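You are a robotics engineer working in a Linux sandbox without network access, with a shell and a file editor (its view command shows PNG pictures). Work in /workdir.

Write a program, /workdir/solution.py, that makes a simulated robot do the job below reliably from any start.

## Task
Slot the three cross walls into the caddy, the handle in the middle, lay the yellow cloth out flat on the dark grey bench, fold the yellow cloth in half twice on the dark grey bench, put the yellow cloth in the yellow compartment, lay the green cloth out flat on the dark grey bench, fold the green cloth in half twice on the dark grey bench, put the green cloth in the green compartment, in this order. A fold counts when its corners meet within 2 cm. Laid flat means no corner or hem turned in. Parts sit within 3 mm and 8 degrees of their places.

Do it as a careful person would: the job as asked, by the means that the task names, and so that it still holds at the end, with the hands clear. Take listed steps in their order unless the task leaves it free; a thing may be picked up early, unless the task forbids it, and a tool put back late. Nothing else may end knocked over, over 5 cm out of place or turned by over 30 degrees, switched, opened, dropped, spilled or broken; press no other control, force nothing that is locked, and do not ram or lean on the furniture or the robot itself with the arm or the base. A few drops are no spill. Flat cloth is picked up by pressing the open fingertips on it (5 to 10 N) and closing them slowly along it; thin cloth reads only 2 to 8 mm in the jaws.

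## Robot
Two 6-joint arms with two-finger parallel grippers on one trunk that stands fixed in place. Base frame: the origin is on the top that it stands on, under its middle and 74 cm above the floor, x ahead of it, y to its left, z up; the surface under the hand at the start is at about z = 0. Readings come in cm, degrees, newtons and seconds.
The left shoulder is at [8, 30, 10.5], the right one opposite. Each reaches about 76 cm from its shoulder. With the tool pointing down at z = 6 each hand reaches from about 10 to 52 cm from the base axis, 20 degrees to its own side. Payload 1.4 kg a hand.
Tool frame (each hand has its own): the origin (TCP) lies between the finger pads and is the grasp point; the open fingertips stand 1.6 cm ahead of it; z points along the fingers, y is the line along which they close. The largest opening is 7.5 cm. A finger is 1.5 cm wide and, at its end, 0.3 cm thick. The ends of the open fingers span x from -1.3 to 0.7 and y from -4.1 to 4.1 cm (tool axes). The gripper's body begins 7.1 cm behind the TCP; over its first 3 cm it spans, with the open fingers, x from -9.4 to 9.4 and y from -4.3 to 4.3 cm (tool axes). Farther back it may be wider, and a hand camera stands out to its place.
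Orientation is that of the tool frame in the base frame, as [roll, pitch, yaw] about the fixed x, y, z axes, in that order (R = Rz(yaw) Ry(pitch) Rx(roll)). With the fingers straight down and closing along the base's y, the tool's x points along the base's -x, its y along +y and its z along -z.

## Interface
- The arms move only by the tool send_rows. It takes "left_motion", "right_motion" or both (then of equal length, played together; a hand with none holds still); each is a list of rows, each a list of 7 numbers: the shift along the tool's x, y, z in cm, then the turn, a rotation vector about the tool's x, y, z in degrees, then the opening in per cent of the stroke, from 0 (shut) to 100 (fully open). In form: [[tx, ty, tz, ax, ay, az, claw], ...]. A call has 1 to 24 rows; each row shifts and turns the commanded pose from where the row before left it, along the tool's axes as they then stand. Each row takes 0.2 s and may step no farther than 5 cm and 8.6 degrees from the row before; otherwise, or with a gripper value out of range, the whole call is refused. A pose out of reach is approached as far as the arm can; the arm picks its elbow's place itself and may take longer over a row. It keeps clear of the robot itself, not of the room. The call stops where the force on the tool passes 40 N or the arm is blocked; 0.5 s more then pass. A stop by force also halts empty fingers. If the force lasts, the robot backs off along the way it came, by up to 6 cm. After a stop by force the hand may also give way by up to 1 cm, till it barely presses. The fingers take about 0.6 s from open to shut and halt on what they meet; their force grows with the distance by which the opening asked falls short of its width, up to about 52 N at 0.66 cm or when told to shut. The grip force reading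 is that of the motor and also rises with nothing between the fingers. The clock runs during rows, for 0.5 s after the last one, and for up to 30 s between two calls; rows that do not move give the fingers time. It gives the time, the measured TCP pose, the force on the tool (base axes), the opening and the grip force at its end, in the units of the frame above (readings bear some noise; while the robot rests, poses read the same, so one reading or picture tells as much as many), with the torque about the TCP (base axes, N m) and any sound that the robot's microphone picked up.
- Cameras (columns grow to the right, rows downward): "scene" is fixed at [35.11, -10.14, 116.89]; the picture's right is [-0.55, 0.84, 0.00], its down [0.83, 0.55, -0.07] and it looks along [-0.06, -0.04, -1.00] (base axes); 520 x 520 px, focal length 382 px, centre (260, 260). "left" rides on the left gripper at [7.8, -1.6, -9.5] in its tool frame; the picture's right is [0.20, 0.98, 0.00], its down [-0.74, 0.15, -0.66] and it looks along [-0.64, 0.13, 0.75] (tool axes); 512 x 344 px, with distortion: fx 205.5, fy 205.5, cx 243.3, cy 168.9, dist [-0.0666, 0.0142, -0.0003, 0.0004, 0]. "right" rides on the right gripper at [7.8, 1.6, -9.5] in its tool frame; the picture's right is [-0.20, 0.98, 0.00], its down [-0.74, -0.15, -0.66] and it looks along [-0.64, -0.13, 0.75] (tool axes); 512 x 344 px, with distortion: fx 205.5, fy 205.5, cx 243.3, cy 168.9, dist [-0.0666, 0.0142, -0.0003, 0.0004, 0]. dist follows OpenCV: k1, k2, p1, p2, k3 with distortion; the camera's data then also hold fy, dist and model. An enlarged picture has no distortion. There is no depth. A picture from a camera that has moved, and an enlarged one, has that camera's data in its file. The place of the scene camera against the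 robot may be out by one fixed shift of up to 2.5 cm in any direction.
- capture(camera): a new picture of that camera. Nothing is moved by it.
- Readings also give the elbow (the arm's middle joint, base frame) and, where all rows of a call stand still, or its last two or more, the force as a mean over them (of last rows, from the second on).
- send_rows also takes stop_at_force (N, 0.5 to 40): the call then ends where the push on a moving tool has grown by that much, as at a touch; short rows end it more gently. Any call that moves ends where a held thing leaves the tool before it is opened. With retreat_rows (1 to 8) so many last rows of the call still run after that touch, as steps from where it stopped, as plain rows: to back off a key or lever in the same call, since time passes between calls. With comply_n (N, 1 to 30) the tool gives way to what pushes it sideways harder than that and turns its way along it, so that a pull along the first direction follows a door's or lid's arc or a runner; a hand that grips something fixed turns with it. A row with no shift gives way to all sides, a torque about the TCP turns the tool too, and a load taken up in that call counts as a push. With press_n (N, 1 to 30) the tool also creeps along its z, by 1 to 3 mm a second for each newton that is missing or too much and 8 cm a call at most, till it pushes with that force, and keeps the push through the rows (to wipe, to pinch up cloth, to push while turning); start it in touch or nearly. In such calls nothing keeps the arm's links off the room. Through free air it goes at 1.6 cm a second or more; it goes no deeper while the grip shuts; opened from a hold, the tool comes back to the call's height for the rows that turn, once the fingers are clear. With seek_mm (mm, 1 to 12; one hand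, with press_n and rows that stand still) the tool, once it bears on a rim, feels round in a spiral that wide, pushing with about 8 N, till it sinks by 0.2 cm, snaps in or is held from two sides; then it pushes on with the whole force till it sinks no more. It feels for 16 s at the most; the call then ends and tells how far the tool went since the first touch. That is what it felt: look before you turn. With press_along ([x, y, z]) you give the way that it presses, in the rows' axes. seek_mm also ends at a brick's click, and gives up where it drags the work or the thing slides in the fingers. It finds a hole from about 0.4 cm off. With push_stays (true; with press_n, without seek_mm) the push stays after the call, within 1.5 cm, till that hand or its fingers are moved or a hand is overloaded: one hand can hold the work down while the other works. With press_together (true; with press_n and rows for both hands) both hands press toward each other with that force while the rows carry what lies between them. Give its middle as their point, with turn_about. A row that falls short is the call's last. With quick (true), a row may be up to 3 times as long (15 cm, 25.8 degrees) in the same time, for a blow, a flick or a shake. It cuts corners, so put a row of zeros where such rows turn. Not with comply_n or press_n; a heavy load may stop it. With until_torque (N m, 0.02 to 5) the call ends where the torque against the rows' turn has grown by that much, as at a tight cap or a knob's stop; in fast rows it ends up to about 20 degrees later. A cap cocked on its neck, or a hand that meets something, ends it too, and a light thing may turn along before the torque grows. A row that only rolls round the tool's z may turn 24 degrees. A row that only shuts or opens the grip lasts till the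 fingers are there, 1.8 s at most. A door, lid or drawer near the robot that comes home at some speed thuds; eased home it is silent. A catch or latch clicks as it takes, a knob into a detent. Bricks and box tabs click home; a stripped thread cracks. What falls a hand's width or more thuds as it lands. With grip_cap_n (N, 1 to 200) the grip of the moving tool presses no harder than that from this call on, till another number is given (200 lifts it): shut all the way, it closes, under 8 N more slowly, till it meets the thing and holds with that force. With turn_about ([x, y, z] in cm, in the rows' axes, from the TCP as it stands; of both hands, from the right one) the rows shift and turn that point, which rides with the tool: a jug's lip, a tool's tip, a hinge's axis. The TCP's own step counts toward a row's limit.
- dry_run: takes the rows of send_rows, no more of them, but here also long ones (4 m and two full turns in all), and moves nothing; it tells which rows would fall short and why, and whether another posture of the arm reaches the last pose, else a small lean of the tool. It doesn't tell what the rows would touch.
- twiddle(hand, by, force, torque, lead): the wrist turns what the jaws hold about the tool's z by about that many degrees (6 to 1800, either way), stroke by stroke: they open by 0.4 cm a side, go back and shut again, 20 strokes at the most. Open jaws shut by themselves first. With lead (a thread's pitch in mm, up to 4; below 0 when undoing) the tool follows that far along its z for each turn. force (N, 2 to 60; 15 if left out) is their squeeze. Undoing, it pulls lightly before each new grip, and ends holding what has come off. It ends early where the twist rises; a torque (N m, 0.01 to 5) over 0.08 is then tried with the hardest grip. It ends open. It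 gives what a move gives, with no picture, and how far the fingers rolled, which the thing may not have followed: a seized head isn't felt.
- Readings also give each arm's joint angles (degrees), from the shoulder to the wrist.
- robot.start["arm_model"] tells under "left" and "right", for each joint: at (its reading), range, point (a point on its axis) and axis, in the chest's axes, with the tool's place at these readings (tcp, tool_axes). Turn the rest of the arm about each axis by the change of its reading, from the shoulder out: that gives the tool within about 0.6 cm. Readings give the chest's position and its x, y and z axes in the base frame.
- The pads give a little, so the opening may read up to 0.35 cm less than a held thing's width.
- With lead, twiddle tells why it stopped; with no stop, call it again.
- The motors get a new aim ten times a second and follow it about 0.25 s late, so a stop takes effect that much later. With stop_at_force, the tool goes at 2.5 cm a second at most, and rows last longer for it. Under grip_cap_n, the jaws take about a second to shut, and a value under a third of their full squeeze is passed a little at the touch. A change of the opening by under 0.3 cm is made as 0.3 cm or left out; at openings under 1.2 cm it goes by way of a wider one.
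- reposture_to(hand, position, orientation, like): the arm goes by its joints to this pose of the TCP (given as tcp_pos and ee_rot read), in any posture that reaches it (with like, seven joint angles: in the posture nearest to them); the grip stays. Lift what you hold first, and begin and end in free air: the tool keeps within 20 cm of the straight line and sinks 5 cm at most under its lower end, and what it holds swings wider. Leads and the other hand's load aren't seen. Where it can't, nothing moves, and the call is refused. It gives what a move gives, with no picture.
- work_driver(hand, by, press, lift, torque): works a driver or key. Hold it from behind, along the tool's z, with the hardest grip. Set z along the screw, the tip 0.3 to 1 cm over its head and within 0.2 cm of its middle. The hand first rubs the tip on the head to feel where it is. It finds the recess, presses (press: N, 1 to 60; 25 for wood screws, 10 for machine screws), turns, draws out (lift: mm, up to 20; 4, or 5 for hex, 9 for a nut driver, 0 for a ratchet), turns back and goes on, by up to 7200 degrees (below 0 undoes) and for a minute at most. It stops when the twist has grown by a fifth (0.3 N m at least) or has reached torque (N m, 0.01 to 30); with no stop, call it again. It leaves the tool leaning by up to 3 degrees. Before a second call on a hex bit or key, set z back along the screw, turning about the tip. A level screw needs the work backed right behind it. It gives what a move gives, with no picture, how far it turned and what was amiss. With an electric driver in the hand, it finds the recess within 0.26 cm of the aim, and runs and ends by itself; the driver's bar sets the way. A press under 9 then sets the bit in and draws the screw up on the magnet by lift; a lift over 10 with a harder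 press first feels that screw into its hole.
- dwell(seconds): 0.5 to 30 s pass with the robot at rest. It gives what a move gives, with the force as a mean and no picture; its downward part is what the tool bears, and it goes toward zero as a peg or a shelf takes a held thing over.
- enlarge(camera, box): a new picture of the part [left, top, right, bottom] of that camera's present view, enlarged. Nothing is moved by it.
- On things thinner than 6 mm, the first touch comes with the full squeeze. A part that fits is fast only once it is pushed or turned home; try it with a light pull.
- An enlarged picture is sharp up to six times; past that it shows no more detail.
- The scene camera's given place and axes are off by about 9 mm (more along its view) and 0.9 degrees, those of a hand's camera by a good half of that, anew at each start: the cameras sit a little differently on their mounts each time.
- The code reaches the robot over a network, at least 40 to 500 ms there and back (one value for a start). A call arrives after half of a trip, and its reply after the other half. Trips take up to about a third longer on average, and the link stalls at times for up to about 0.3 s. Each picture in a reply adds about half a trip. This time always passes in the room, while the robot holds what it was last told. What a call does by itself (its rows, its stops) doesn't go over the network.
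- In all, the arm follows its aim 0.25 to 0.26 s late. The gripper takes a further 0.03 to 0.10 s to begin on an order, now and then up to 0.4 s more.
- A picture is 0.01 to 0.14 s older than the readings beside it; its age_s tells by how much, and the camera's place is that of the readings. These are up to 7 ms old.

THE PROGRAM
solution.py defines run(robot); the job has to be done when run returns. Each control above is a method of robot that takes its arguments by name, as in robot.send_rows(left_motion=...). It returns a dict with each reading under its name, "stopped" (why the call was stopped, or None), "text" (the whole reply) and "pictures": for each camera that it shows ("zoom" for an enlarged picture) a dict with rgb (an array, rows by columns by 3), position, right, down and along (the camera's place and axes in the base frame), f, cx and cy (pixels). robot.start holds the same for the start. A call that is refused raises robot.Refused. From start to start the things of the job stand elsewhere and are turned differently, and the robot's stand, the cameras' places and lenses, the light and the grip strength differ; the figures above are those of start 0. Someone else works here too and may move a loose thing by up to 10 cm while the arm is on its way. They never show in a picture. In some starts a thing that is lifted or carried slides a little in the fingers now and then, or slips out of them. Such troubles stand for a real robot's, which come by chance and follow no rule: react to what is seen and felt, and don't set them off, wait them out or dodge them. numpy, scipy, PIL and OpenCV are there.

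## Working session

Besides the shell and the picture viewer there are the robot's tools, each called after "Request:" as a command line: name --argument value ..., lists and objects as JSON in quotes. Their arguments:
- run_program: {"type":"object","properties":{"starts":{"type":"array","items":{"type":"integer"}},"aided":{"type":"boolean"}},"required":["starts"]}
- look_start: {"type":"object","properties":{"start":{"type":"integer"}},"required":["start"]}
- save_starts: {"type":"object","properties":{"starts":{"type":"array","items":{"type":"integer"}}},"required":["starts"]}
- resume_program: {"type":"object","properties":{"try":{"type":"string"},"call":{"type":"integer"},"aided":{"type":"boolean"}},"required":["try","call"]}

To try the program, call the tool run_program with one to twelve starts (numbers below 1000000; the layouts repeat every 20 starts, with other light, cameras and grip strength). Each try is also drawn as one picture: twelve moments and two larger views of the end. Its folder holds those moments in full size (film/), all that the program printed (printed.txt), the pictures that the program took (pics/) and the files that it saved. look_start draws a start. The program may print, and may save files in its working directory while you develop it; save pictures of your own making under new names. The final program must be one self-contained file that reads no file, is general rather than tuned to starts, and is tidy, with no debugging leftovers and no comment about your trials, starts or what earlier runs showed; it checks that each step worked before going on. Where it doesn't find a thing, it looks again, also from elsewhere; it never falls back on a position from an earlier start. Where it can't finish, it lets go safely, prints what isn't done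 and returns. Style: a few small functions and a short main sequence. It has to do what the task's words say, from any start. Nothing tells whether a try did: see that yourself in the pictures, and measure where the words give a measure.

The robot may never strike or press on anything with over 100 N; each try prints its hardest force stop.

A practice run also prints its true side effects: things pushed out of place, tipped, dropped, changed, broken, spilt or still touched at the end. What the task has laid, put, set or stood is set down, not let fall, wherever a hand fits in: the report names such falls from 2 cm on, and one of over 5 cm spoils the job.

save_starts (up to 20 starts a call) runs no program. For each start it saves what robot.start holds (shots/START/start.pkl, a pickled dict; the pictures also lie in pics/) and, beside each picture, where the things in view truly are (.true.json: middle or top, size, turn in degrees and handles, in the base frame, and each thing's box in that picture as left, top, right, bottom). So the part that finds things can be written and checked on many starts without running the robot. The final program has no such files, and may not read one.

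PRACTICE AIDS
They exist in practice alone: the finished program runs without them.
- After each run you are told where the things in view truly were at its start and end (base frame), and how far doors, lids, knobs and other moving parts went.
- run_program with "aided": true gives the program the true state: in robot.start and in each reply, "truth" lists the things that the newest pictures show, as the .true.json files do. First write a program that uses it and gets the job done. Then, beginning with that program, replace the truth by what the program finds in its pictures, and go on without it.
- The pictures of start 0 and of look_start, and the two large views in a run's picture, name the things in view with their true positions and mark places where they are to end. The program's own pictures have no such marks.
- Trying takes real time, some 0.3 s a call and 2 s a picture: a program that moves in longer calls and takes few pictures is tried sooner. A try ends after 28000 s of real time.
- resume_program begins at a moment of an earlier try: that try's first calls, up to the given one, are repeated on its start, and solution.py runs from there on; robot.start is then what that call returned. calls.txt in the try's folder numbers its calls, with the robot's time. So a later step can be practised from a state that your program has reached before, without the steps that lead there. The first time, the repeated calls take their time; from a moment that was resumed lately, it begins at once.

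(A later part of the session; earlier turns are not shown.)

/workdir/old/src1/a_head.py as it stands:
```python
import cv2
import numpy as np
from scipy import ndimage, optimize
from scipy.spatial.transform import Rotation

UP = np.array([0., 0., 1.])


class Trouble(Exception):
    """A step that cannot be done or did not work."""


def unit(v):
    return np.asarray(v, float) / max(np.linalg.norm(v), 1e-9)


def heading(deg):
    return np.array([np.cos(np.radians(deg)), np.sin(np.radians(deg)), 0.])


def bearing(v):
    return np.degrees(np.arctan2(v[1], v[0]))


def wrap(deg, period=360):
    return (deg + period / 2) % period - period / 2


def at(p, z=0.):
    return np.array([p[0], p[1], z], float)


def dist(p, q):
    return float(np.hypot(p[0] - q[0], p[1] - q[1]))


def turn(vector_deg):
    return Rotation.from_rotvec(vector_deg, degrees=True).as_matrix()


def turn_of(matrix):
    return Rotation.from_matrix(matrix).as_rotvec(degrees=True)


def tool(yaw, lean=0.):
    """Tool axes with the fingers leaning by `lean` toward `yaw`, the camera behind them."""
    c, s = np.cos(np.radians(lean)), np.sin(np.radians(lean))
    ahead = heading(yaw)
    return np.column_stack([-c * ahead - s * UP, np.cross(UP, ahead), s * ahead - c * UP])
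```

View /workdir/v/m.png

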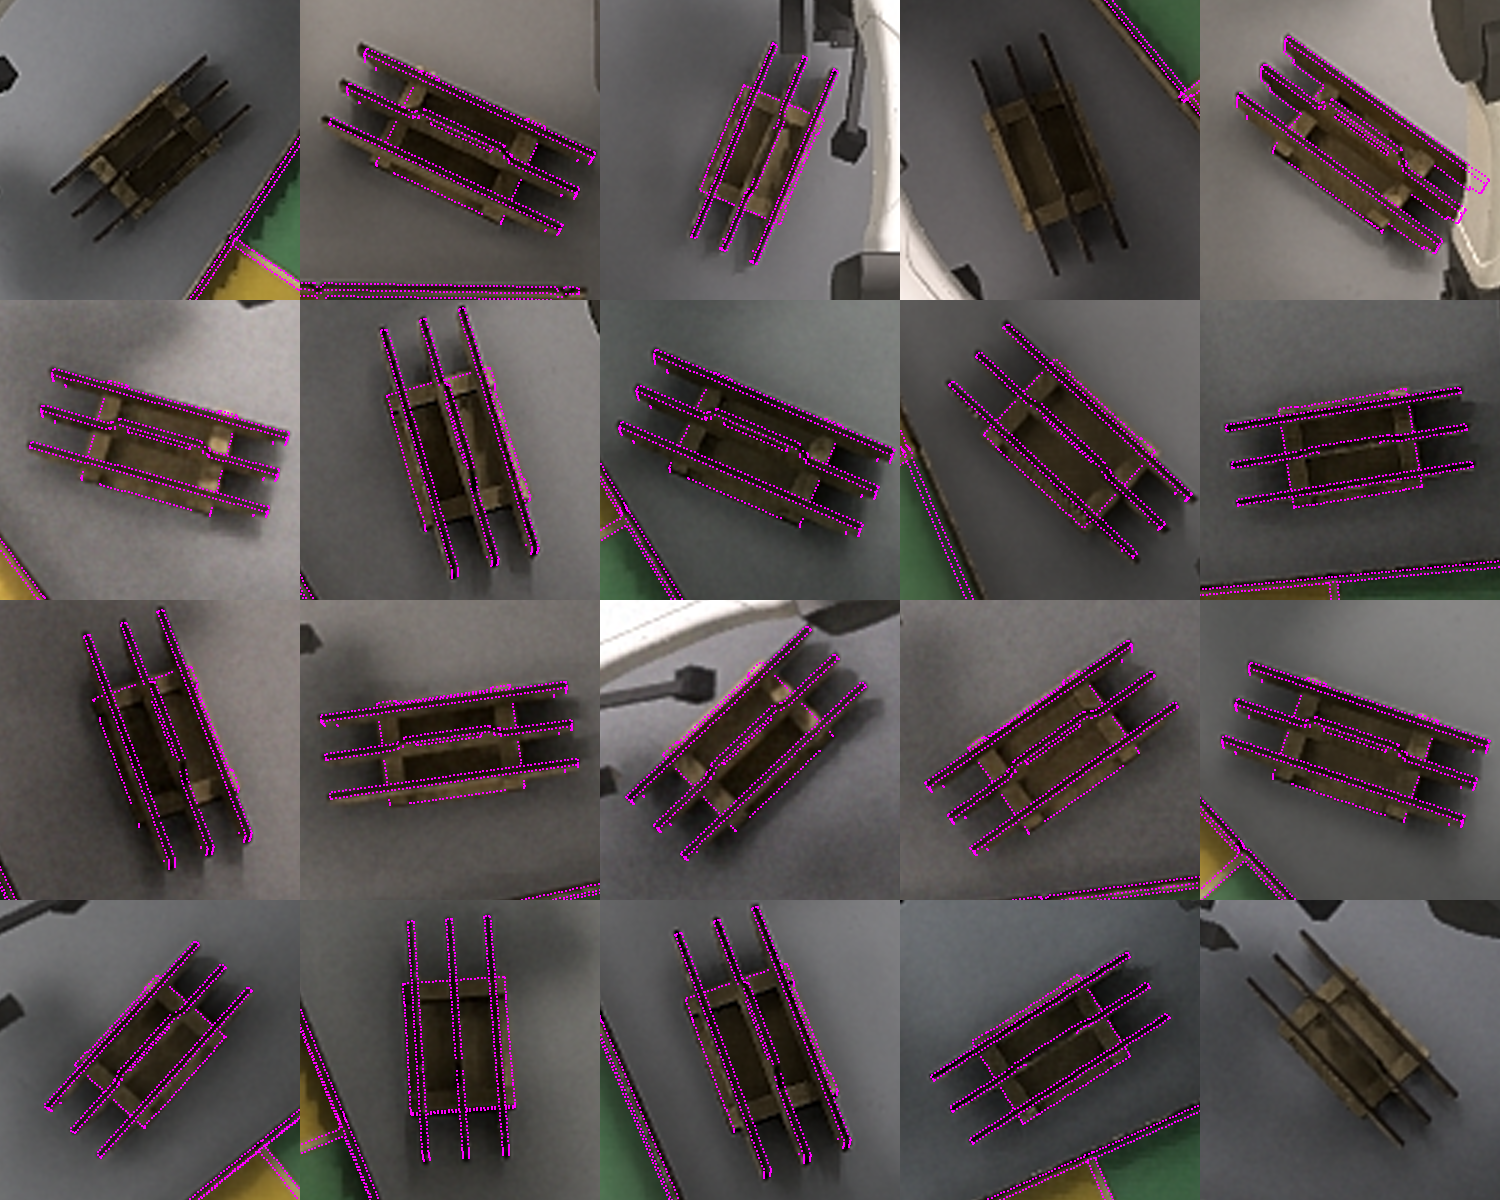

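```bash
cd /workdir; ls; ls src; wc -l src/*; cat src/a_head.py src/b_arm.py
```

```text
calfit.pkl
dev.py
e1.py
e2.py
e3.py
e4.py
e5.py
e6.py
e7.py
e8.py
kin.py
last.sh
lib.py
lib0.py
mk.sh
mock.py
mont.py
old
pics
runs
shots
solution.py
src
start0
t1.py
t2.py
t3.py
t4.py
t5.py
t6.py
t7.py
t8.py
t9.py
v
a_head.py
b_arm.py
c_view.py
d_fit.py
e_calibrate.py
z_dev.py
   64 src/a_head.py
  202 src/b_arm.py
   75 src/c_view.py
  203 src/d_fit.py
   64 src/e_calibrate.py
   37 src/z_dev.py
  645 total
"""Slot the cross walls into the caddy, then fold both cloths twice and put each in its compartment.

Lengths are in cm and angles in degrees, in the robot's base frame.
"""
import copy
import itertools

import cv2
import numpy as np
from scipy import ndimage, optimize
from scipy.spatial.transform import Rotation

X, Y, UP = np.eye(3)


class Trouble(Exception):
    """A step that cannot be done or did not work."""


class Stopped(Trouble):
    """A move that the robot cut short."""


class Slipped(Stopped):
    """A held thing left the fingers."""


def unit(v):
    return np.asarray(v, float) / max(np.linalg.norm(v), 1e-9)


def heading(deg):
    return np.array([np.cos(np.radians(deg)), np.sin(np.radians(deg)), 0.])


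def bearing(v):
    return np.degrees(np.arctan2(v[1], v[0]))


def wrap(deg, period=360):
    return (deg + period / 2) % period - period / 2


def at(p, z=0.):
    return np.array([p[0], p[1], z], float)


def dist(p, q):
    return float(np.hypot(p[0] - q[0], p[1] - q[1]))


def turn(vector):
    return Rotation.from_rotvec(vector, degrees=True).as_matrix()


def turn_of(matrix):
    return Rotation.from_matrix(matrix).as_rotvec(degrees=True)


def tool(yaw, lean=0.):
    """Tool axes with the fingers leaning by `lean` toward `yaw`, the camera behind them."""
    c, s = np.cos(np.radians(lean)), np.sin(np.radians(lean))
    ahead = heading(yaw)
    return np.column_stack([-c * ahead - s * UP, np.cross(UP, ahead), s * ahead - c * UP])


# ---------------------------------------------------------------- arms

LINKS = np.array([26.4, 25.22, 7.4])
SHOULDER, HAND, HAND_OFFSET, TIP, STROKE, ELBOW_BEND = 2., 16.63, 4.4, 1.6, 7.5, 13.77
JOINT_LOW = np.array([-145, -88, ELBOW_BEND, -88, -88, -118])
JOINT_HIGH = np.array([145, 118, 175, 88, 88, 118])
DEAD_BAND = np.array([.35, .85, .8, .75, .8, .6])
SAG = np.array([[0, 0, 0], [.13, .08, .03], [0, .06, .02], [0, 0, .25], [0, 0, 0], [0, 0, 0]])


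def link_angles(q):
    return np.radians([q[1], q[1] + q[2] - ELBOW_BEND, q[1] + q[2] + q[3]])


def forward(base, q):
    """The fingertip point and tool axes at these joint angles."""
    angles = link_angles(q)
    wrist = base + (SHOULDER + LINKS @ np.sin(angles)) * heading(q[0]) + LINKS @ np.cos(angles) * UP
    axes = turn(q[0] * UP) @ Rotation.from_euler('YXZ', [q[1] + q[2] + q[3], -q[4], q[5]], degrees=True).as_matrix()
    return wrist + axes @ [HAND_OFFSET, 0, HAND + TIP], axes


def inverse(base, tip, axes):
    """The joint angles for a pose; a point too far away gives a straight elbow."""
    upper, fore, link = LINKS
    z, wrist = axes[:, 2], tip - axes @ [HAND_OFFSET, 0, HAND + TIP] - base
    out = unit(at(wrist))
    pitch = np.arctan2(z @ out, z[2]) % (2 * np.pi)
    a, b = wrist @ out - SHOULDER - link * np.sin(pitch), wrist[2] - link * np.cos(pitch)
    elbow = np.arccos(np.clip((a * a + b * b - upper ** 2 - fore ** 2) / (2 * upper * fore), -1, 1))
    shoulder = np.arctan2(a, b) - np.arctan2(fore * np.sin(elbow), upper + fore * np.cos(elbow))
    x = np.cos(pitch) * out - np.sin(pitch) * UP
    q = np.degrees([np.arctan2(out[1], out[0]), shoulder, elbow, pitch - shoulder - elbow,
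                    np.arcsin(z[1] * out[0] - z[0] * out[1]), np.arctan2(-axes[:, 1] @ x, axes[:, 0] @ x)])
    return q + [0, 0, ELBOW_BEND, -ELBOW_BEND, 0, 0]


class Arm:
    """One arm. A pose is (fingertip point, tool axes) as it truly is, once `error` has been measured."""

    def __init__(self, robot, name):
        self.robot, self.name, self.reply = robot, name, robot.start
        self.side = 1 if name == 'left' else -1
        self.base = np.array([6., 30. * self.side, 10.5])
        self.error = np.zeros(15)  # joint offsets, shift of the base, shift and turn of the camera
        self.opening = self.width
        self.anchor()

    def read(self, what):
        return np.array(self.reply[f'{self.name}_{what}'])

    @property
    def width(self):
        return float(self.read('gripper_width'))

    @property
    def reading(self):
        axes = Rotation.from_euler('xyz', self.read('ee_rot'), degrees=True).as_matrix()
        return self.read('tcp_pos') + TIP * axes[:, 2], axes

    @property
    def pose(self):
        return self.true(self.reading)

    def true(self, reading):
        q = inverse(self.base, *reading)
        return forward(self.base + self.error[6:9], q + self.error[:6] + SAG @ np.sin(link_angles(q)))

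    def joints(self, tip, axes):
        """What the joints read at a true pose."""
        q = inverse(self.base + self.error[6:9], tip, axes)
        return q - self.error[:6] - SAG @ np.sin(link_angles(q))

    def margin(self, tip, axes):
        """Degrees left to the nearest joint limit."""
        q = self.joints(tip, axes)
        return min((q - JOINT_LOW).min(), (JOINT_HIGH - q).min(), q[2] - ELBOW_BEND - 10)

    def anchor(self):
        """Make the commanded pose a known one: the present pose."""
        tip, axes = self.command = self.reading
        self.aim, self.lead = self.pose, np.zeros(6)
        try:
            self.reply = self.robot.reposture_to(
                hand=self.name, position=(tip - TIP * axes[:, 2]).tolist(),
                orientation=Rotation.from_matrix(axes).as_euler('xyz', degrees=True).tolist())
        except self.robot.Refused:
            pass

    def attitude(self, tip, axes):
        """The tool's lean outward, lean sideways and roll, as seen from the arm's base."""
        local = turn([0, -180, 0]) @ turn(-bearing(tip - self.base) * UP) @ axes
        return Rotation.from_matrix(local).as_euler('YXZ', degrees=True) * [-1, 1, 1]

    def reaching(self, tip, attitude):
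        """The pose with this attitude, leant farther out and rolled back where the joints need it."""
        out, side, roll = attitude
        while out < 80:
            axes = turn(bearing(tip - self.base) * UP) @ Rotation.from_euler(
                'YXZ', [180 - out, side, roll], degrees=True).as_matrix()
            q = self.joints(tip, axes)
            if abs(q[5]) > JOINT_HIGH[5] - 2 and abs(roll) > 1:
                roll -= np.sign(roll)
            elif q[3] > JOINT_HIGH[3] - 2 or q[2] < ELBOW_BEND + 12:
                out += .5
            elif self.margin(tip, axes) > 1.9:
                return tip, axes
            else:
                break
        raise Trouble(f'the {self.name} hand cannot reach {tip.round(1)}')

    def between(self, start, end, count):
        """Poses and openings along the straight line between two stops."""
        a, b = self.attitude(*start[:2]), self.attitude(*end[:2])
        return [(*self.reaching(start[0] + t * (end[0] - start[0]), a + t * (b - a)), start[2] + t * (end[2] - start[2]))
                for t in np.arange(1, count + 1) / count]

    def row(self, q):
        """The row that takes the commanded pose to these joint readings."""
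        (p, a), (r, b) = self.command, forward(self.base, np.clip(q, JOINT_LOW + .5, JOINT_HIGH - .5))
        self.command = r, b
        shift = a.T @ (r - TIP * b[:, 2] - p + TIP * a[:, 2])
        return [*shift.tolist(), *turn_of(a.T @ b).tolist(), float(np.clip(100 * self.opening / STROKE, 0, 100))]

    def rows(self, poses):
        """Rows through the poses; each joint is led by its dead band in the way it turns."""
        rows, last = [], self.joints(*self.aim)
        for tip, axes, self.opening in poses:
            q = self.joints(tip, axes)
            self.lead = self.lead + np.clip(np.clip(self.lead + 8 * (q - last), -DEAD_BAND, DEAD_BAND) - self.lead, -.9, .9)
            rows.append(self.row(q + self.lead))
            last, self.aim = q, (tip, axes)
        return rows

    def move(self, *stops, **how):
        drive({self: stops}, **how)

    def route(self, tip, axes, height, opening=None):
        """Stops that lead up to `height`, round the arm's base and down to the pose."""
        start = self.aim[0]
        ends = np.array([[dist(p, self.base), bearing(p - self.base), *self.attitude(p, a)]
                         for p, a in (self.aim, (tip, axes))])
        stops = [(at(start, max(start[2], height)),)]
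        for t in (1 / 3, 2 / 3, 1):
            radius, angle, *attitude = ends[0] + t * (ends[1] - ends[0])
            z = max(height, start[2] + t * (tip[2] - start[2]))
            stops.append((*self.reaching(at(self.base + radius * heading(angle), z), attitude), opening))
        return stops + [(tip, axes)]


def send(rows, **options):
    """Play rows for one arm or both; a stop leaves the commanded pose unknown, so it is set anew."""
    arms = list(rows)
    for i in range(0, len(rows[arms[0]]), 24):
        reply = arms[0].robot.send_rows(**{a.name + '_motion': rows[a][i:i + 24] for a in arms}, **options)
        for arm in arms:
            arm.reply = reply
        if reply['stopped'] or 'out of reach' in reply['text']:
            for arm in arms:
                arm.opening = rows[arm][i][6] * STROKE / 100
                arm.anchor()
            why = str(reply['stopped'] or 'a pose was out of reach')
            raise (Slipped if 'left the tool' in why else Stopped)(why)


def drive(plans, step=3.4, spin=6., grip=2.5, **options):
    """Move arms together through stops (tip, axes, opening); None keeps what was before."""
    paths = {arm: [(*arm.aim, arm.opening)] for arm in plans}
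    for stops in itertools.zip_longest(*plans.values(), fillvalue=()):
        ends = {arm: tuple(old if new is None else new for old, new in zip(paths[arm][-1], (*stop, None, None, None)))
                for arm, stop in zip(plans, stops)}
        count = 1
        while True:
            legs = {arm: arm.between(paths[arm][-1], ends[arm], count) for arm in plans}
            need = max(max(np.linalg.norm(b[0] - a[0]) / step, np.linalg.norm(turn_of(a[1].T @ b[1])) / spin,
                           abs(b[2] - a[2]) / grip)
                       for arm in plans for a, b in zip(paths[arm][-1:] + legs[arm], legs[arm]))
            if need <= 1.001 or count > 150:
                break
            count = int(np.ceil(count * need - .001))
        for arm in plans:
            paths[arm] += legs[arm]
    send({arm: arm.rows(paths[arm][1:]) for arm in plans}, **options)


def settle(*arms, within=.15, tries=3):
    """Work the arms, in free air, up to the poses they were aimed at."""
    for _ in range(tries):
        rows = {}
        for arm in arms:
            off, twist = arm.aim[0] - arm.pose[0], turn_of(arm.aim[1] @ arm.pose[1].T)
            if np.linalg.norm(off) < within and np.linalg.norm(twist) < 4 * within:
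                continue
            goal, now, start = arm.joints(*arm.aim), arm.joints(*arm.pose), inverse(arm.base, *arm.command)
            lag, way = start - now, np.sign(goal - now)
            arm.lead = np.where(abs(goal - now) > .12, way * np.clip(way * lag, DEAD_BAND, 2.5 * DEAD_BAND), .5 * lag)
            rows[arm] = [arm.row(start + t * (goal + arm.lead - start)) for t in (.5, 1, 1)]
        if not rows:
            return
        send(rows)
```

```bash
cd /workdir; cat src/c_view.py src/d_fit.py
```

```text
# ---------------------------------------------------------------- cameras


class View:
    """A picture and its camera."""

    def __init__(self, picture):
        self.rgb = np.ascontiguousarray(picture['rgb'], np.uint8)
        self.origin = np.array(picture['position'], float)
        self.axes = Rotation.from_matrix(np.column_stack([picture[k] for k in ('right', 'down', 'along')])).as_matrix()
        self.focal = np.array([picture['f'], picture.get('fy', picture['f'])], float)
        self.centre = np.array([picture['cx'], picture['cy']], float) - .5
        self.lens = np.array(picture.get('dist', np.zeros(5)), float)
        self.size = np.array(self.rgb.shape[1::-1])

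    def moved(self, pivot, to, twist):
        """The same picture from a camera turned about `pivot` and carried along with it."""
        view = copy.copy(self)
        view.origin, view.axes = to + twist @ (self.origin - pivot), twist @ self.axes
        return view

    def bend(self, q):
        """Lens distortion of normalised picture points."""
        k1, k2, p1, p2, k3 = self.lens
        x, y = q[..., 0], q[..., 1]
        r = np.minimum(x * x + y * y, 4)
        return np.stack([x * k + 2 * p1 * x * y + p2 * (r + 2 * x * x), y * k + p1 * (r + 2 * y * y) + 2 * p2 * x * y], -1)

    def pixels(self, points):
        local = (np.asarray(points) - self.origin) @ self.axes
        return self.centre + self.focal * self.bend(local[..., :2] / np.maximum(local[..., 2:], 1e-3))

    def rays(self, pixels):
        goal = q = (np.asarray(pixels) - self.centre) / self.focal
        for _ in range(12):
            q = q + goal - self.bend(q)
        return np.concatenate([q, np.ones_like(q[..., :1])], -1) @ self.axes.T

    def ground(self, pixels, z=0.):
        rays = self.rays(pixels)
        return self.origin + rays * (z - self.origin[2]) / rays[..., 2:]

    def holds(self, pixels, border=1):
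        return ((pixels >= border) & (pixels <= self.size - 1 - border)).all(-1)

    def sample(self, points, image=None):
        """The colours (or the values of `image`) seen at a two-dimensional array of points."""
        pixels = np.clip(self.pixels(points), -9, 9999).astype(np.float32)
        return cv2.remap(self.rgb if image is None else image, pixels[..., 0], pixels[..., 1], cv2.INTER_LINEAR)


def mounted(arm, view, reading):
    """A hand camera's picture, with the camera where it truly was."""
    tip, axes = arm.true(reading)
    return view.moved(reading[0], tip + axes @ arm.error[9:12], axes @ turn(arm.error[12:]) @ reading[1].T)


def capture(robot, camera):
    return View(robot.capture(camera=camera)['pictures'][camera])


def enlarge(robot, camera, view, points):
    """A new picture of the part of `view` that holds the points."""
    pixels = view.pixels(points).reshape(-1, 2)
    half = np.clip((np.ptp(pixels, axis=0) / view.size).max() / 2, 1 / 12, 1 / 2) * view.size
    middle = np.clip((pixels.min(0) + pixels.max(0)) / 2, half, view.size - half)
    box = [int(round(v)) for v in (*(middle - half), *(middle + half))]
    return View(robot.enlarge(camera=camera, box=box)['pictures']['zoom'])


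def look(arm):
    return mounted(arm, capture(arm.robot, arm.name), arm.reading)


# ---------------------------------------------------------------- finding the plywood parts

BENCH, WOOD, LIT_WOOD, CUT, YELLOW, GREEN, HIDDEN = range(7)
COLOURS = np.array([[120, 117, 125], [140, 110, 55], [220, 180, 105], [62, 44, 38], [220, 178, 50], [85, 145, 85], [0, 0, 0.]])
CONTRAST = np.array([[.25, .25, .25], [1, -1, 0], [.5, .5, -1]]).T
PITCH = 18.8


class Body:
    """A thing made of boxes (x, y and z range, and what its x, y and z faces show)."""

    def __init__(self, boxes, origin=(0, 0, 0), axes=np.eye(3)):
        self.boxes, self.origin, self.axes = boxes, np.array(origin, float), axes
        spans = np.sort(np.array([box[:3] for box in boxes], float))
        self.low, self.high, self.faces = spans[..., 0], spans[..., 1], np.array([box[3] for box in boxes])

    def placed(self, origin, axes):
        return Body(self.boxes, origin, axes)

    def point(self, *local):
        return self.origin + self.axes @ np.array(local, float)

    def cast(self, origin, rays):
        """How far each ray goes to this body, and what it meets there."""
        start, rays = (origin - self.origin) @ self.axes, (rays @ self.axes)[:, None] + 1e-9
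        a, b = (self.low - start) / rays, (self.high - start) / rays
        near = np.minimum(a, b)
        depth = np.where((near.max(-1) < np.maximum(a, b).min(-1)) & (near.max(-1) > 0), near.max(-1), np.inf)
        box, each = depth.argmin(1), np.arange(len(depth))
        return depth[each, box], self.faces[box, near[each, box].argmax(-1)]

    def edges(self, step):
        """Points along all box edges, and the edges' directions."""
        points, ways = [], []
        for low, high in zip(self.low, self.high):
            for k in range(3):
                count = int(round((high[k] - low[k]) / step))
                spans = [(low[i], high[i]) if high[i] - low[i] > .05 else (high[i],) for i in range(3)]
                spans[k] = low[k] + (np.arange(count) + .5) / max(count, 1) * (high[k] - low[k])
                grid = np.stack(np.meshgrid(*spans), -1).reshape(-1, 3)
                points.append(grid)
                ways.append(np.tile(np.eye(3)[k], (len(grid), 1)))
        return self.origin + np.concatenate(points) @ self.axes.T, np.concatenate(ways) @ self.axes.T


UPRIGHT = (CUT, WOOD, CUT)
CADDY = Body([((-20.2, 20.2), (-9.2, 9.2), (0, .5), (CUT, WOOD, LIT_WOOD)),
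              ((.35, 18.5), (-9.1, 9.1), (.5, .52), (YELLOW,) * 3), ((-18.5, -.35), (-9.1, 9.1), (.5, .52), (GREEN,) * 3)]
             + [(x, (side * 9.2, side * 9.7), z, UPRIGHT) for side in (-1, 1)
                for x, z in [((-20.2, 20.2), (0, 1.5))] + [((end * a, end * b), (1.5, 4)) for end in (-1, 1)
                                                           for a, b in ((.3, PITCH - .3), (PITCH + .3, 20.2))]])
END_WALL = Body([((-9.1, 9.1), (-.25, .25), (0, 1), UPRIGHT), ((-10.1, 10.1), (-.25, .25), (1, 3.5), UPRIGHT)])
HANDLE_WALL = Body(END_WALL.boxes + [((-3.45, 3.45), (-.25, .25), (5.3, 6.2), (HIDDEN, WOOD, CUT)),
                                     ((-4.2, 4.2), (-.25, .25), (3.5, 4.4), (HIDDEN, WOOD, CUT))]
                   + [((side * 2.6, side * 3.7), (-.25, .25), (4.4, 5.3), (HIDDEN, WOOD, HIDDEN)) for side in (-1, 1)])
REST = Body([((-5.6, 5.6), (-4.3, 4.3), (0, .5), (CUT, CUT, WOOD))]
            + [((side * 4, side * 5.6), (-4.3, 4.3), (.5, 1.5), (WOOD, WOOD, WOOD)) for side in (-1, 1)])


def outline(view, body, others, step):
    """The edge points of `body` that show: points, pixels, normals in the picture and the change of colour there."""
    points, ways = body.edges(step)
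    pixels = view.pixels(points)
    along = view.pixels(points + .05 * ways) - pixels
    normals = along[:, ::-1] * [1, -1] / (np.linalg.norm(along, axis=1, keepdims=True) + 1e-9)
    depth = (points - view.origin) @ view.axes[:, 2]
    keep = view.holds(pixels, 3) & (depth > 2)
    points, pixels, normals, depth = points[keep], pixels[keep], normals[keep], depth[keep]
    seen, near = [], []
    for side in (-.3, .3):
        rays = view.rays(pixels + side * normals)
        ranges, faces = np.array([b.cast(view.origin, rays) for b in (body, *others)]).transpose(1, 0, 2)
        near.append(ranges.min(0))
        seen.append(np.where(np.isinf(near[-1]), BENCH, faces[ranges.argmin(0), np.arange(len(rays))]).astype(int))
    keep = (seen[0] != seen[1]) & (np.maximum(*seen) < HIDDEN) & (abs(np.minimum(*near) - depth) < .25)
    before, after = COLOURS[seen[0][keep]], COLOURS[seen[1][keep]]
    change = (after - before) @ CONTRAST / (before + after).mean(1, keepdims=True) * 2
    return points[keep], pixels[keep], normals[keep], change


def edge_strength(view, pixels, normals, change, offsets, blur):
    """How well the picture shows each expected edge at each offset along its normal."""
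    image = view.rgb.astype(np.float32)
    spots = (pixels[:, None] + offsets[:, None] * normals[:, None]).astype(np.float32)
    profiles = cv2.remap(cv2.GaussianBlur(image, (0, 0), .5), spots[..., 0], spots[..., 1], cv2.INTER_CUBIC,
                         borderMode=cv2.BORDER_REPLICATE)
    spacing = offsets[1] - offsets[0]
    light = ndimage.gaussian_filter1d(profiles.mean(-1), 6 * blur / spacing, axis=1) + 10
    slope = ndimage.gaussian_filter1d(profiles, blur / spacing, axis=1, order=1) @ CONTRAST / (light[..., None] * spacing)
    size = np.linalg.norm(change, axis=1)
    match = np.einsum('nlk,nk->nl', slope, change / size[:, None])
    match -= .5 * np.sqrt(np.maximum((slope ** 2).sum(-1) - match ** 2, 0))
    return np.tanh(np.maximum(match, 0) * 2.5 * (blur + 1) / size[:, None])


def freedoms(pivot, shifts=(), turns=()):
    """Ways in which a body may be off, one usual error each: rows of (turn in radians, shift of the base's origin)."""
    return np.array([np.r_[0, 0, 0, shift] for shift in shifts]
                    + [np.r_[np.radians(t), np.cross(pivot, np.radians(t))] for t in turns])


def fit(view, body, ways, others=(), step=.6):
    """Move `body` in the given ways till its edges lie on those in the picture.

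    Gives the body, the share of its edges that were found, and the information matrix of the ways.
    """
    rng, amounts, spread = np.random.default_rng(0), np.zeros(len(ways)), np.eye(len(ways))
    for blur in (5, 2.5, 1.2, .8, .8):
        points, pixels, normals, change = outline(view, body, others, step * (2 if blur > 2 else 1))
        if len(points) < 12:
            return body, 0., np.zeros_like(spread)
        motion = np.cross(ways[:, None, :3], points) + ways[:, None, 3:]
        slopes = ((view.pixels(points + .01 * motion) - pixels) * normals).sum(-1) / .01
        offsets = np.arange(-24, 24.1) * blur / 2
        strength, each = edge_strength(view, pixels, normals, change, offsets, blur), np.arange(len(points))
        move = np.zeros(len(ways))
        if blur > 1:
            wide = ndimage.gaussian_filter1d(strength, 1.5, axis=1)
            wide[:, [0, -1]] = 0
            spread = np.linalg.inv(np.eye(len(ways)) / 2 + slopes @ slopes.T / len(points) / (6 * blur) ** 2)
            for _ in range(10):
                tries = rng.multivariate_normal(move, spread, 500)
                score = wide[each, np.clip(np.rint(tries @ slopes * 2 / blur) + 24, 0, 48).astype(int)].mean(1)
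                elite = tries[np.argsort(-score + .003 * ((tries + amounts) ** 2).sum(1))[:40]]
                move, spread = elite.mean(0), .8 * np.cov(elite.T) + .2 * spread
        for width in (2 * blur, 1.3 * blur, blur):
            pull = strength ** 3 * np.exp(-.5 * ((offsets - (move @ slopes)[:, None]) / (2 * width)) ** 2)
            peak = np.clip(pull.argmax(1), 3, 45)[:, None] + np.arange(-3, 4)
            mass = strength[each[:, None], peak] ** 4 + 1e-12
            found = (mass * offsets[peak]).sum(1) / mass.sum(1)
            weight = np.minimum(strength[each, peak[:, 3]] * 2, 1) ** 2 / (1 + ((found - move @ slopes) / width) ** 2) ** 2
            information = (slopes * weight) @ slopes.T / (2 * blur ** 2)
            move = np.linalg.solve(information + np.eye(len(ways)), (slopes * weight) @ found / (2 * blur ** 2) - amounts)
        amounts += move
        twist = move @ ways
        rotation, middle = Rotation.from_rotvec(twist[:3]).as_matrix(), points.mean(0)
        body = body.placed(middle + np.cross(twist[:3], middle) + twist[3:] + rotation @ (body.origin - middle),
                           rotation @ body.axes)
    return body, float(weight.mean()), information


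def on_bench(body, shift, turn_by):
    """The ways in which a thing that stands on the bench may be off."""
    return freedoms(body.origin, [shift * X, shift * Y], [turn_by * UP])


def tints(view):
    """How yellow, how green and how brown each pixel is, from 0 to 1."""
    r, g, b = cv2.GaussianBlur(view.rgb.astype(np.float32), (0, 0), .7).transpose(2, 0, 1)
    warm, green = (np.minimum(r, g) - b) / (np.maximum(r, g) + 20), (g - np.maximum(r, b)) / (g + 20)
    return {'yellow': np.clip((warm - .2) / .12, 0, 1) * (r > .92 * g) * (g > .68 * r),
            'green': np.clip((green - .06) / .08, 0, 1),
            'brown': np.clip(((r - b) / (r + 20) - .1) / .1, 0, 1) * (r > g)}


def ground_grid(low, high, cell, z=0.):
    x, y = np.meshgrid(np.arange(low[0], high[0], cell), np.arange(low[1], high[1], cell), indexing='ij')
    return np.stack([x, y, np.full_like(x, z)], -1)


def within(local, half_x, half_y, middle_x=0.):
    return 1. * (abs(local[..., 0] - middle_x) < half_x) * (abs(local[..., 1]) < half_y)


def best_match(grid, maps, pattern, reach, angles):
    """The place, turn and score at which `pattern` (a weight for each map, from a thing's own x and y) fits best."""
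    cell = grid[1, 0, 0] - grid[0, 0, 0]
    reach = round(reach / cell) * cell
    around, found = ground_grid((-reach, -reach), (reach + cell / 2,) * 2, cell), []
    for angle in angles:
        weights = pattern(around @ turn(angle * UP))
        score = sum(cv2.filter2D(np.float32(m), -1, np.float32(w), borderType=cv2.BORDER_CONSTANT) for m, w in zip(maps, weights))
        spot = np.unravel_index(score.argmax(), score.shape)
        found.append((score[spot] / np.maximum(weights, 0).sum(), angle, spot))
    score, angle, spot = max(found)
    return at(grid[spot]), angle, score


def spot_caddy(view):
    """The caddy's rough place, from its two coloured floors."""
    def pattern(local):
        ring = within(local, 25, 14.5) - within(local, 21.5, 11)
        return [within(local, 9, 9, side * PITCH / 2) - ring for side in (1, -1)]

    grid, tint = ground_grid((-15, -45), (65, 45), 1, .5), tints(view)
    place, angle, score = best_match(grid, [view.sample(grid, tint[c]) for c in ('yellow', 'green')], pattern, 29, range(0, 360, 6))
    return CADDY.placed(place, turn(angle * UP)) if score > .4 else None


def spot_rest(view, caddy, walls):
    """The rough place of the rest; `walls` are the offsets of the walls that stand in it."""
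    def pattern(local):
        def footprint(extra):
            return np.max([within(local, 5.6 + extra, 4.3 + extra)]
                          + [within(local - y * Y, 10.1 + extra, .7 + extra) for y in walls], 0)
        return [footprint(0) - .7 * (footprint(4) - footprint(1.5))]

    grid, tint = ground_grid((-15, -60), (60, 15), .5, 1.5), tints(view)
    brown = view.sample(grid, tint['brown']) * (1 - within((grid - caddy.origin) @ caddy.axes, 21, 10.5))
    place, angle, score = best_match(grid, [brown], pattern, 17, range(-90, 90, 5))
    return REST.placed(place, turn(angle * UP)) if score > .35 else None
```

```bash
cd /workdir; cat src/e_calibrate.py src/z_dev.py mk.sh mock.py lib.py mont.py last.sh
```

```text
# ---------------------------------------------------------------- measuring the robot's own errors

FINGER_ENDS = np.array([[.5, -3.95, 0], [.5, 3.95, 0]])
USUAL_ERROR = np.array([.3, .25, .3, 2.2, 2, 2.5, .8, .8, .25, .5, .35, .5, .35, .35, .35])


def finger_apex(view, guess):
    """The pixel of the dark fingertip that stands up near `guess`, or None."""
    scale, reach = 4, 30
    patch = cv2.warpAffine(view.rgb.max(-1), np.c_[scale * np.eye(2), scale * (reach - guess)],
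                           (2 * scale * reach,) * 2, flags=cv2.INTER_CUBIC)
    patch = cv2.GaussianBlur(patch.astype(np.float32), (0, 0), 2)
    dark, light = np.percentile(patch[-60:], 12), np.percentile(patch[:120], 30)
    for _ in range(2):
        labels, count = ndimage.label(patch < (dark + light) / 2)
        rows, columns = np.nonzero(labels == 1 + np.argmax(np.bincount(labels[-1], minlength=count + 2)[1:]))
        if len(rows) < 500 or rows.min() < 20 or light < 1.3 * dark:
            return None
        top, middle = rows.min(), int(columns[rows < rows.min() + 5].mean())
        light = np.median(patch[top - 16:top - 8, max(middle - 10, 0):middle + 10])
    return np.array([columns[rows < top + 5].mean(), top]) / scale + guess - reach


class Sighting:
    """What one hand picture shows of the open fingers and of the caddy."""

    def __init__(self, arm, view, caddy):
        self.arm, self.view, self.reading = arm, view, arm.reading
        view, tips = self.expected()
        self.tips = [finger_apex(view, guess) for guess in tips]
        body, self.share, _ = fit(view, caddy, freedoms(view.origin, 1.8 * np.eye(3), 3 * np.eye(3)))
        self.place, self.axes = (body.origin - view.origin) @ view.axes, view.axes.T @ body.axes

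    def expected(self):
        view, (tip, axes) = mounted(self.arm, self.view, self.reading), self.arm.true(self.reading)
        return view, view.pixels(tip + FINGER_ENDS @ axes.T)

    def misfit(self, caddy):
        """How far the picture is from what the arm's errors and the caddy's place predict, in usual errors."""
        view, tips = self.expected()
        off = [(seen - tip) / .6 if seen is not None else (0, 0) for seen, tip in zip(self.tips, tips)]
        if self.share < .25:
            return np.r_[np.ravel(off), np.zeros(6)]
        twist, tip = caddy.axes @ (view.axes @ self.axes).T, self.arm.true(self.reading)[0]
        return np.r_[np.ravel(off), (caddy.origin + twist @ (tip - view.origin - view.axes @ self.place) - tip) / .15,
                     turn_of(twist) / .3]


def solve_errors(arms, sightings, caddy):
    """Set the arms' errors to those that explain the sightings best; gives the caddy and each sighting's misfit."""
    def apply(x):
        for arm, error in zip(arms, x[3:].reshape(len(arms), -1)):
            arm.error = error * USUAL_ERROR
        return caddy.placed(caddy.origin + at(x), turn(x[2] * UP) @ caddy.axes)

    def misfits(x):
        body = apply(x)
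        off = np.concatenate([s.misfit(body) for s in sightings])
        return np.r_[off / (1 + (off / 2) ** 2) ** .25, x[:3] / 5, x[3:]]

    caddy = apply(optimize.least_squares(misfits, np.zeros(3 + 15 * len(arms)), ftol=1e-4).x)
    return caddy, [abs(s.misfit(caddy)[4:]).max() if s.share >= .25 else np.inf for s in sightings]
import time, pickle
np.set_printoptions(precision=2, suppress=True, linewidth=200)
T0=time.time()
import builtins
def print(*a,**k): builtins.print(*a,file=open('log.txt','a'))
def A(*v): return np.array(v,float)
def log(a,what=''):
    p,R=a.pose
    print(f"{what} {a.name[0]} t={a.reply['t']} real={time.time()-T0:.0f} tip={p} d={p-a.aim[0]} dR={turn_of(R@a.aim[1].T).round(1)} F={a.force} w={a.width}",flush=True)
def thing(r,name): return [t for t in r['truth'] if t['name']==name]
def dpx(c,p):
    d = np.array(p)-c['position']
    return np.array([c['cx']+c['f']*d@c['right']/(d@c['along']), c['cy']+c['f']*d@c['down']/(d@c['along'])])
SC={}
def dzoom(robot,p,size):
    if 'c' not in SC: SC['c']=robot.start.get('pictures',{}).get('scene') or robot.capture(camera='scene')['pictures']['scene']
    c=SC['c']; u=dpx(c,p); w=size/2*c['f']/np.linalg.norm(c['position']-p)
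    x=int(np.clip(u[0]-w,0,520-2*w)); y=int(np.clip(u[1]-w,0,520-2*w))
    return robot.enlarge(camera='scene', box=[x,y,int(x+2*w),int(y+2*w)])
def corners_of(r,name):
    t=thing(r,name+' cloth')[0]; print('  ',name,t['own_corners'],'top',t['top_z'],'open',t['lies_open'],flush=True); return np.array(t['own_corners'])

def hzoom(robot,cam='right',box=(175,70,335,178)): return robot.enlarge(camera=cam,box=list(box))
def best(arm, tips, axis=None, w=.02):
    cand=[]
    az=bearing(tips[0]-arm.base)
    for yaw in az+np.arange(-110,111,5):
        leans=[]; cost=0
        for p in tips:
            ok=[l for l in range(0,45,5) if min(arm.margin(at(p,z),tool(yaw,l)) for z in (p[2]-1,p[2]+3))>7]
            if not ok: cost=1e9; break
            leans.append(ok[0]); cost+=ok[0]*.01/len(tips)
        if cost<1e9: cand.append((cost+w*abs(wrap(yaw+90-axis,180)),yaw,leans))
    return min(cand)[1:]
def safe(f,*a,**k):
    try: f(*a,**k)
    except Trouble as e: print('   TROUBLE',e)
cd /workdir; cat src/[a-y]_*.py src/z_dev.py $1 > solution.py
import sys, pickle, json, numpy as np, runpy, copy
from scipy.spatial.transform import Rotation as Rot
class Mock:
    class Refused(Exception): pass
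    def __init__(s,n):
        s.start=pickle.load(open(f'shots/{n}/start.pkl','rb')); s.start['truth']=json.load(open(f'shots/{n}/pics/000_scene.true.json'))['things']
        s.r=dict(s.start); s.n=0
    def _rep(s): s.r=dict(s.r); s.r['text']=''; return s.r
    def reposture_to(s,hand,position,orientation,**k):
        s.r=dict(s.r); s.r[hand+'_tcp_pos']=position; s.r[hand+'_ee_rot']=orientation; return s._rep()
    def send_rows(s,left_motion=None,right_motion=None,**k):
        s.r=dict(s.r); json.dumps([left_motion,right_motion,k])
        if left_motion and right_motion: assert len(left_motion)==len(right_motion)
        for h,m in (('left',left_motion),('right',right_motion)):
            if not m: continue
            assert 1<=len(m)<=24
            p=np.array(s.r[h+'_tcp_pos']); R=Rot.from_euler('xyz',s.r[h+'_ee_rot'],degrees=True)
            for r in m:
                assert np.linalg.norm(r[:3])<=5 and np.linalg.norm(r[3:6])<=8.6, r
                p=p+R.apply(r[:3]); R=R*Rot.from_rotvec(r[3:6],degrees=True)
            s.r[h+'_tcp_pos']=p.tolist(); s.r[h+'_ee_rot']=R.as_euler('xyz',degrees=True).tolist(); s.r[h+'_gripper_width']=max(.2,m[-1][6]*.075)
        s.r['t']=round(s.r['t']+.2*len(left_motion or right_motion)+.8,1)
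        return s._rep()
    def capture(s,camera): return s._rep()
    def dwell(s,seconds): return s._rep()
    def enlarge(s,camera,box):
        r=dict(s._rep()); r['pictures']={'zoom':s.start['pictures'][camera]}; return r
if __name__=='__main__':
    runpy.run_path('solution.py')['run'](Mock(int(sys.argv[1])))
import glob
exec(''.join(open(f).read() for f in sorted(glob.glob('/workdir/src/[a-y]_*.py'))))
import json, pickle
from PIL import Image
np.set_printoptions(precision=2, suppress=True, linewidth=200)
def loadv(f):
    c=json.load(open(f.replace('.png','.json'))); c['rgb']=np.array(Image.open(f).convert('RGB')); return View(c)
def start(n): return pickle.load(open(f'/workdir/shots/{n}/start.pkl','rb'))
def truth(n): return json.load(open(f'/workdir/shots/{n}/pics/000_scene.true.json'))['things']
def save(im,f='v/m.png'): Image.fromarray(np.clip(im,0,255).astype('u1')).save(f)
def overlay(v,bodies,scale=1,others=()):
    im=cv2.resize(v.rgb,None,fx=scale,fy=scale,interpolation=cv2.INTER_CUBIC)
    for b in bodies:
        for u in outline(v,b,[o for o in (*bodies,*others) if o is not b],.3)[1]:
            x,y=((u+.5)*scale-.5).round().astype(int); im[y,x]=(255,0,255)
            if scale>1: im[y:y+2,x:x+2]=(255,0,255)
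    return im
def grid(ims,cols,f=1):
    ims=list(ims)+[0*ims[0]]*(-len(ims)%cols)
    return cv2.resize(np.vstack([np.hstack(ims[i:i+cols]) for i in range(0,len(ims),cols)]),None,fx=f,fy=f,interpolation=cv2.INTER_AREA)
def rot(e): return Rotation.from_euler('xyz',e,degrees=True).as_matrix()
import sys
from PIL import Image, ImageDraw
def mont(files, out, cols=3, scale=1.0):
    ims=[Image.open(f).convert('RGB') for f in files]
    ims=[i.resize((int(i.width*scale),int(i.height*scale)),Image.LANCZOS) for i in ims]
    w=max(i.width for i in ims); h=max(i.height for i in ims)
    rows=(len(ims)+cols-1)//cols
    M=Image.new('RGB',(w*cols,h*rows))
    for k,(i,f) in enumerate(zip(ims,files)):
        ImageDraw.Draw(i).text((3,3),f.split('/')[-1],fill=(255,0,255))
        M.paste(i,(k%cols*w,k//cols*h))
    M.save(out)
if __name__=='__main__':
    mont(sys.argv[4:],sys.argv[1],int(sys.argv[2]),float(sys.argv[3]))
cd /workdir; ls -d runs/* | sort -t/ -k2 -n | tail -${1:-1}
```

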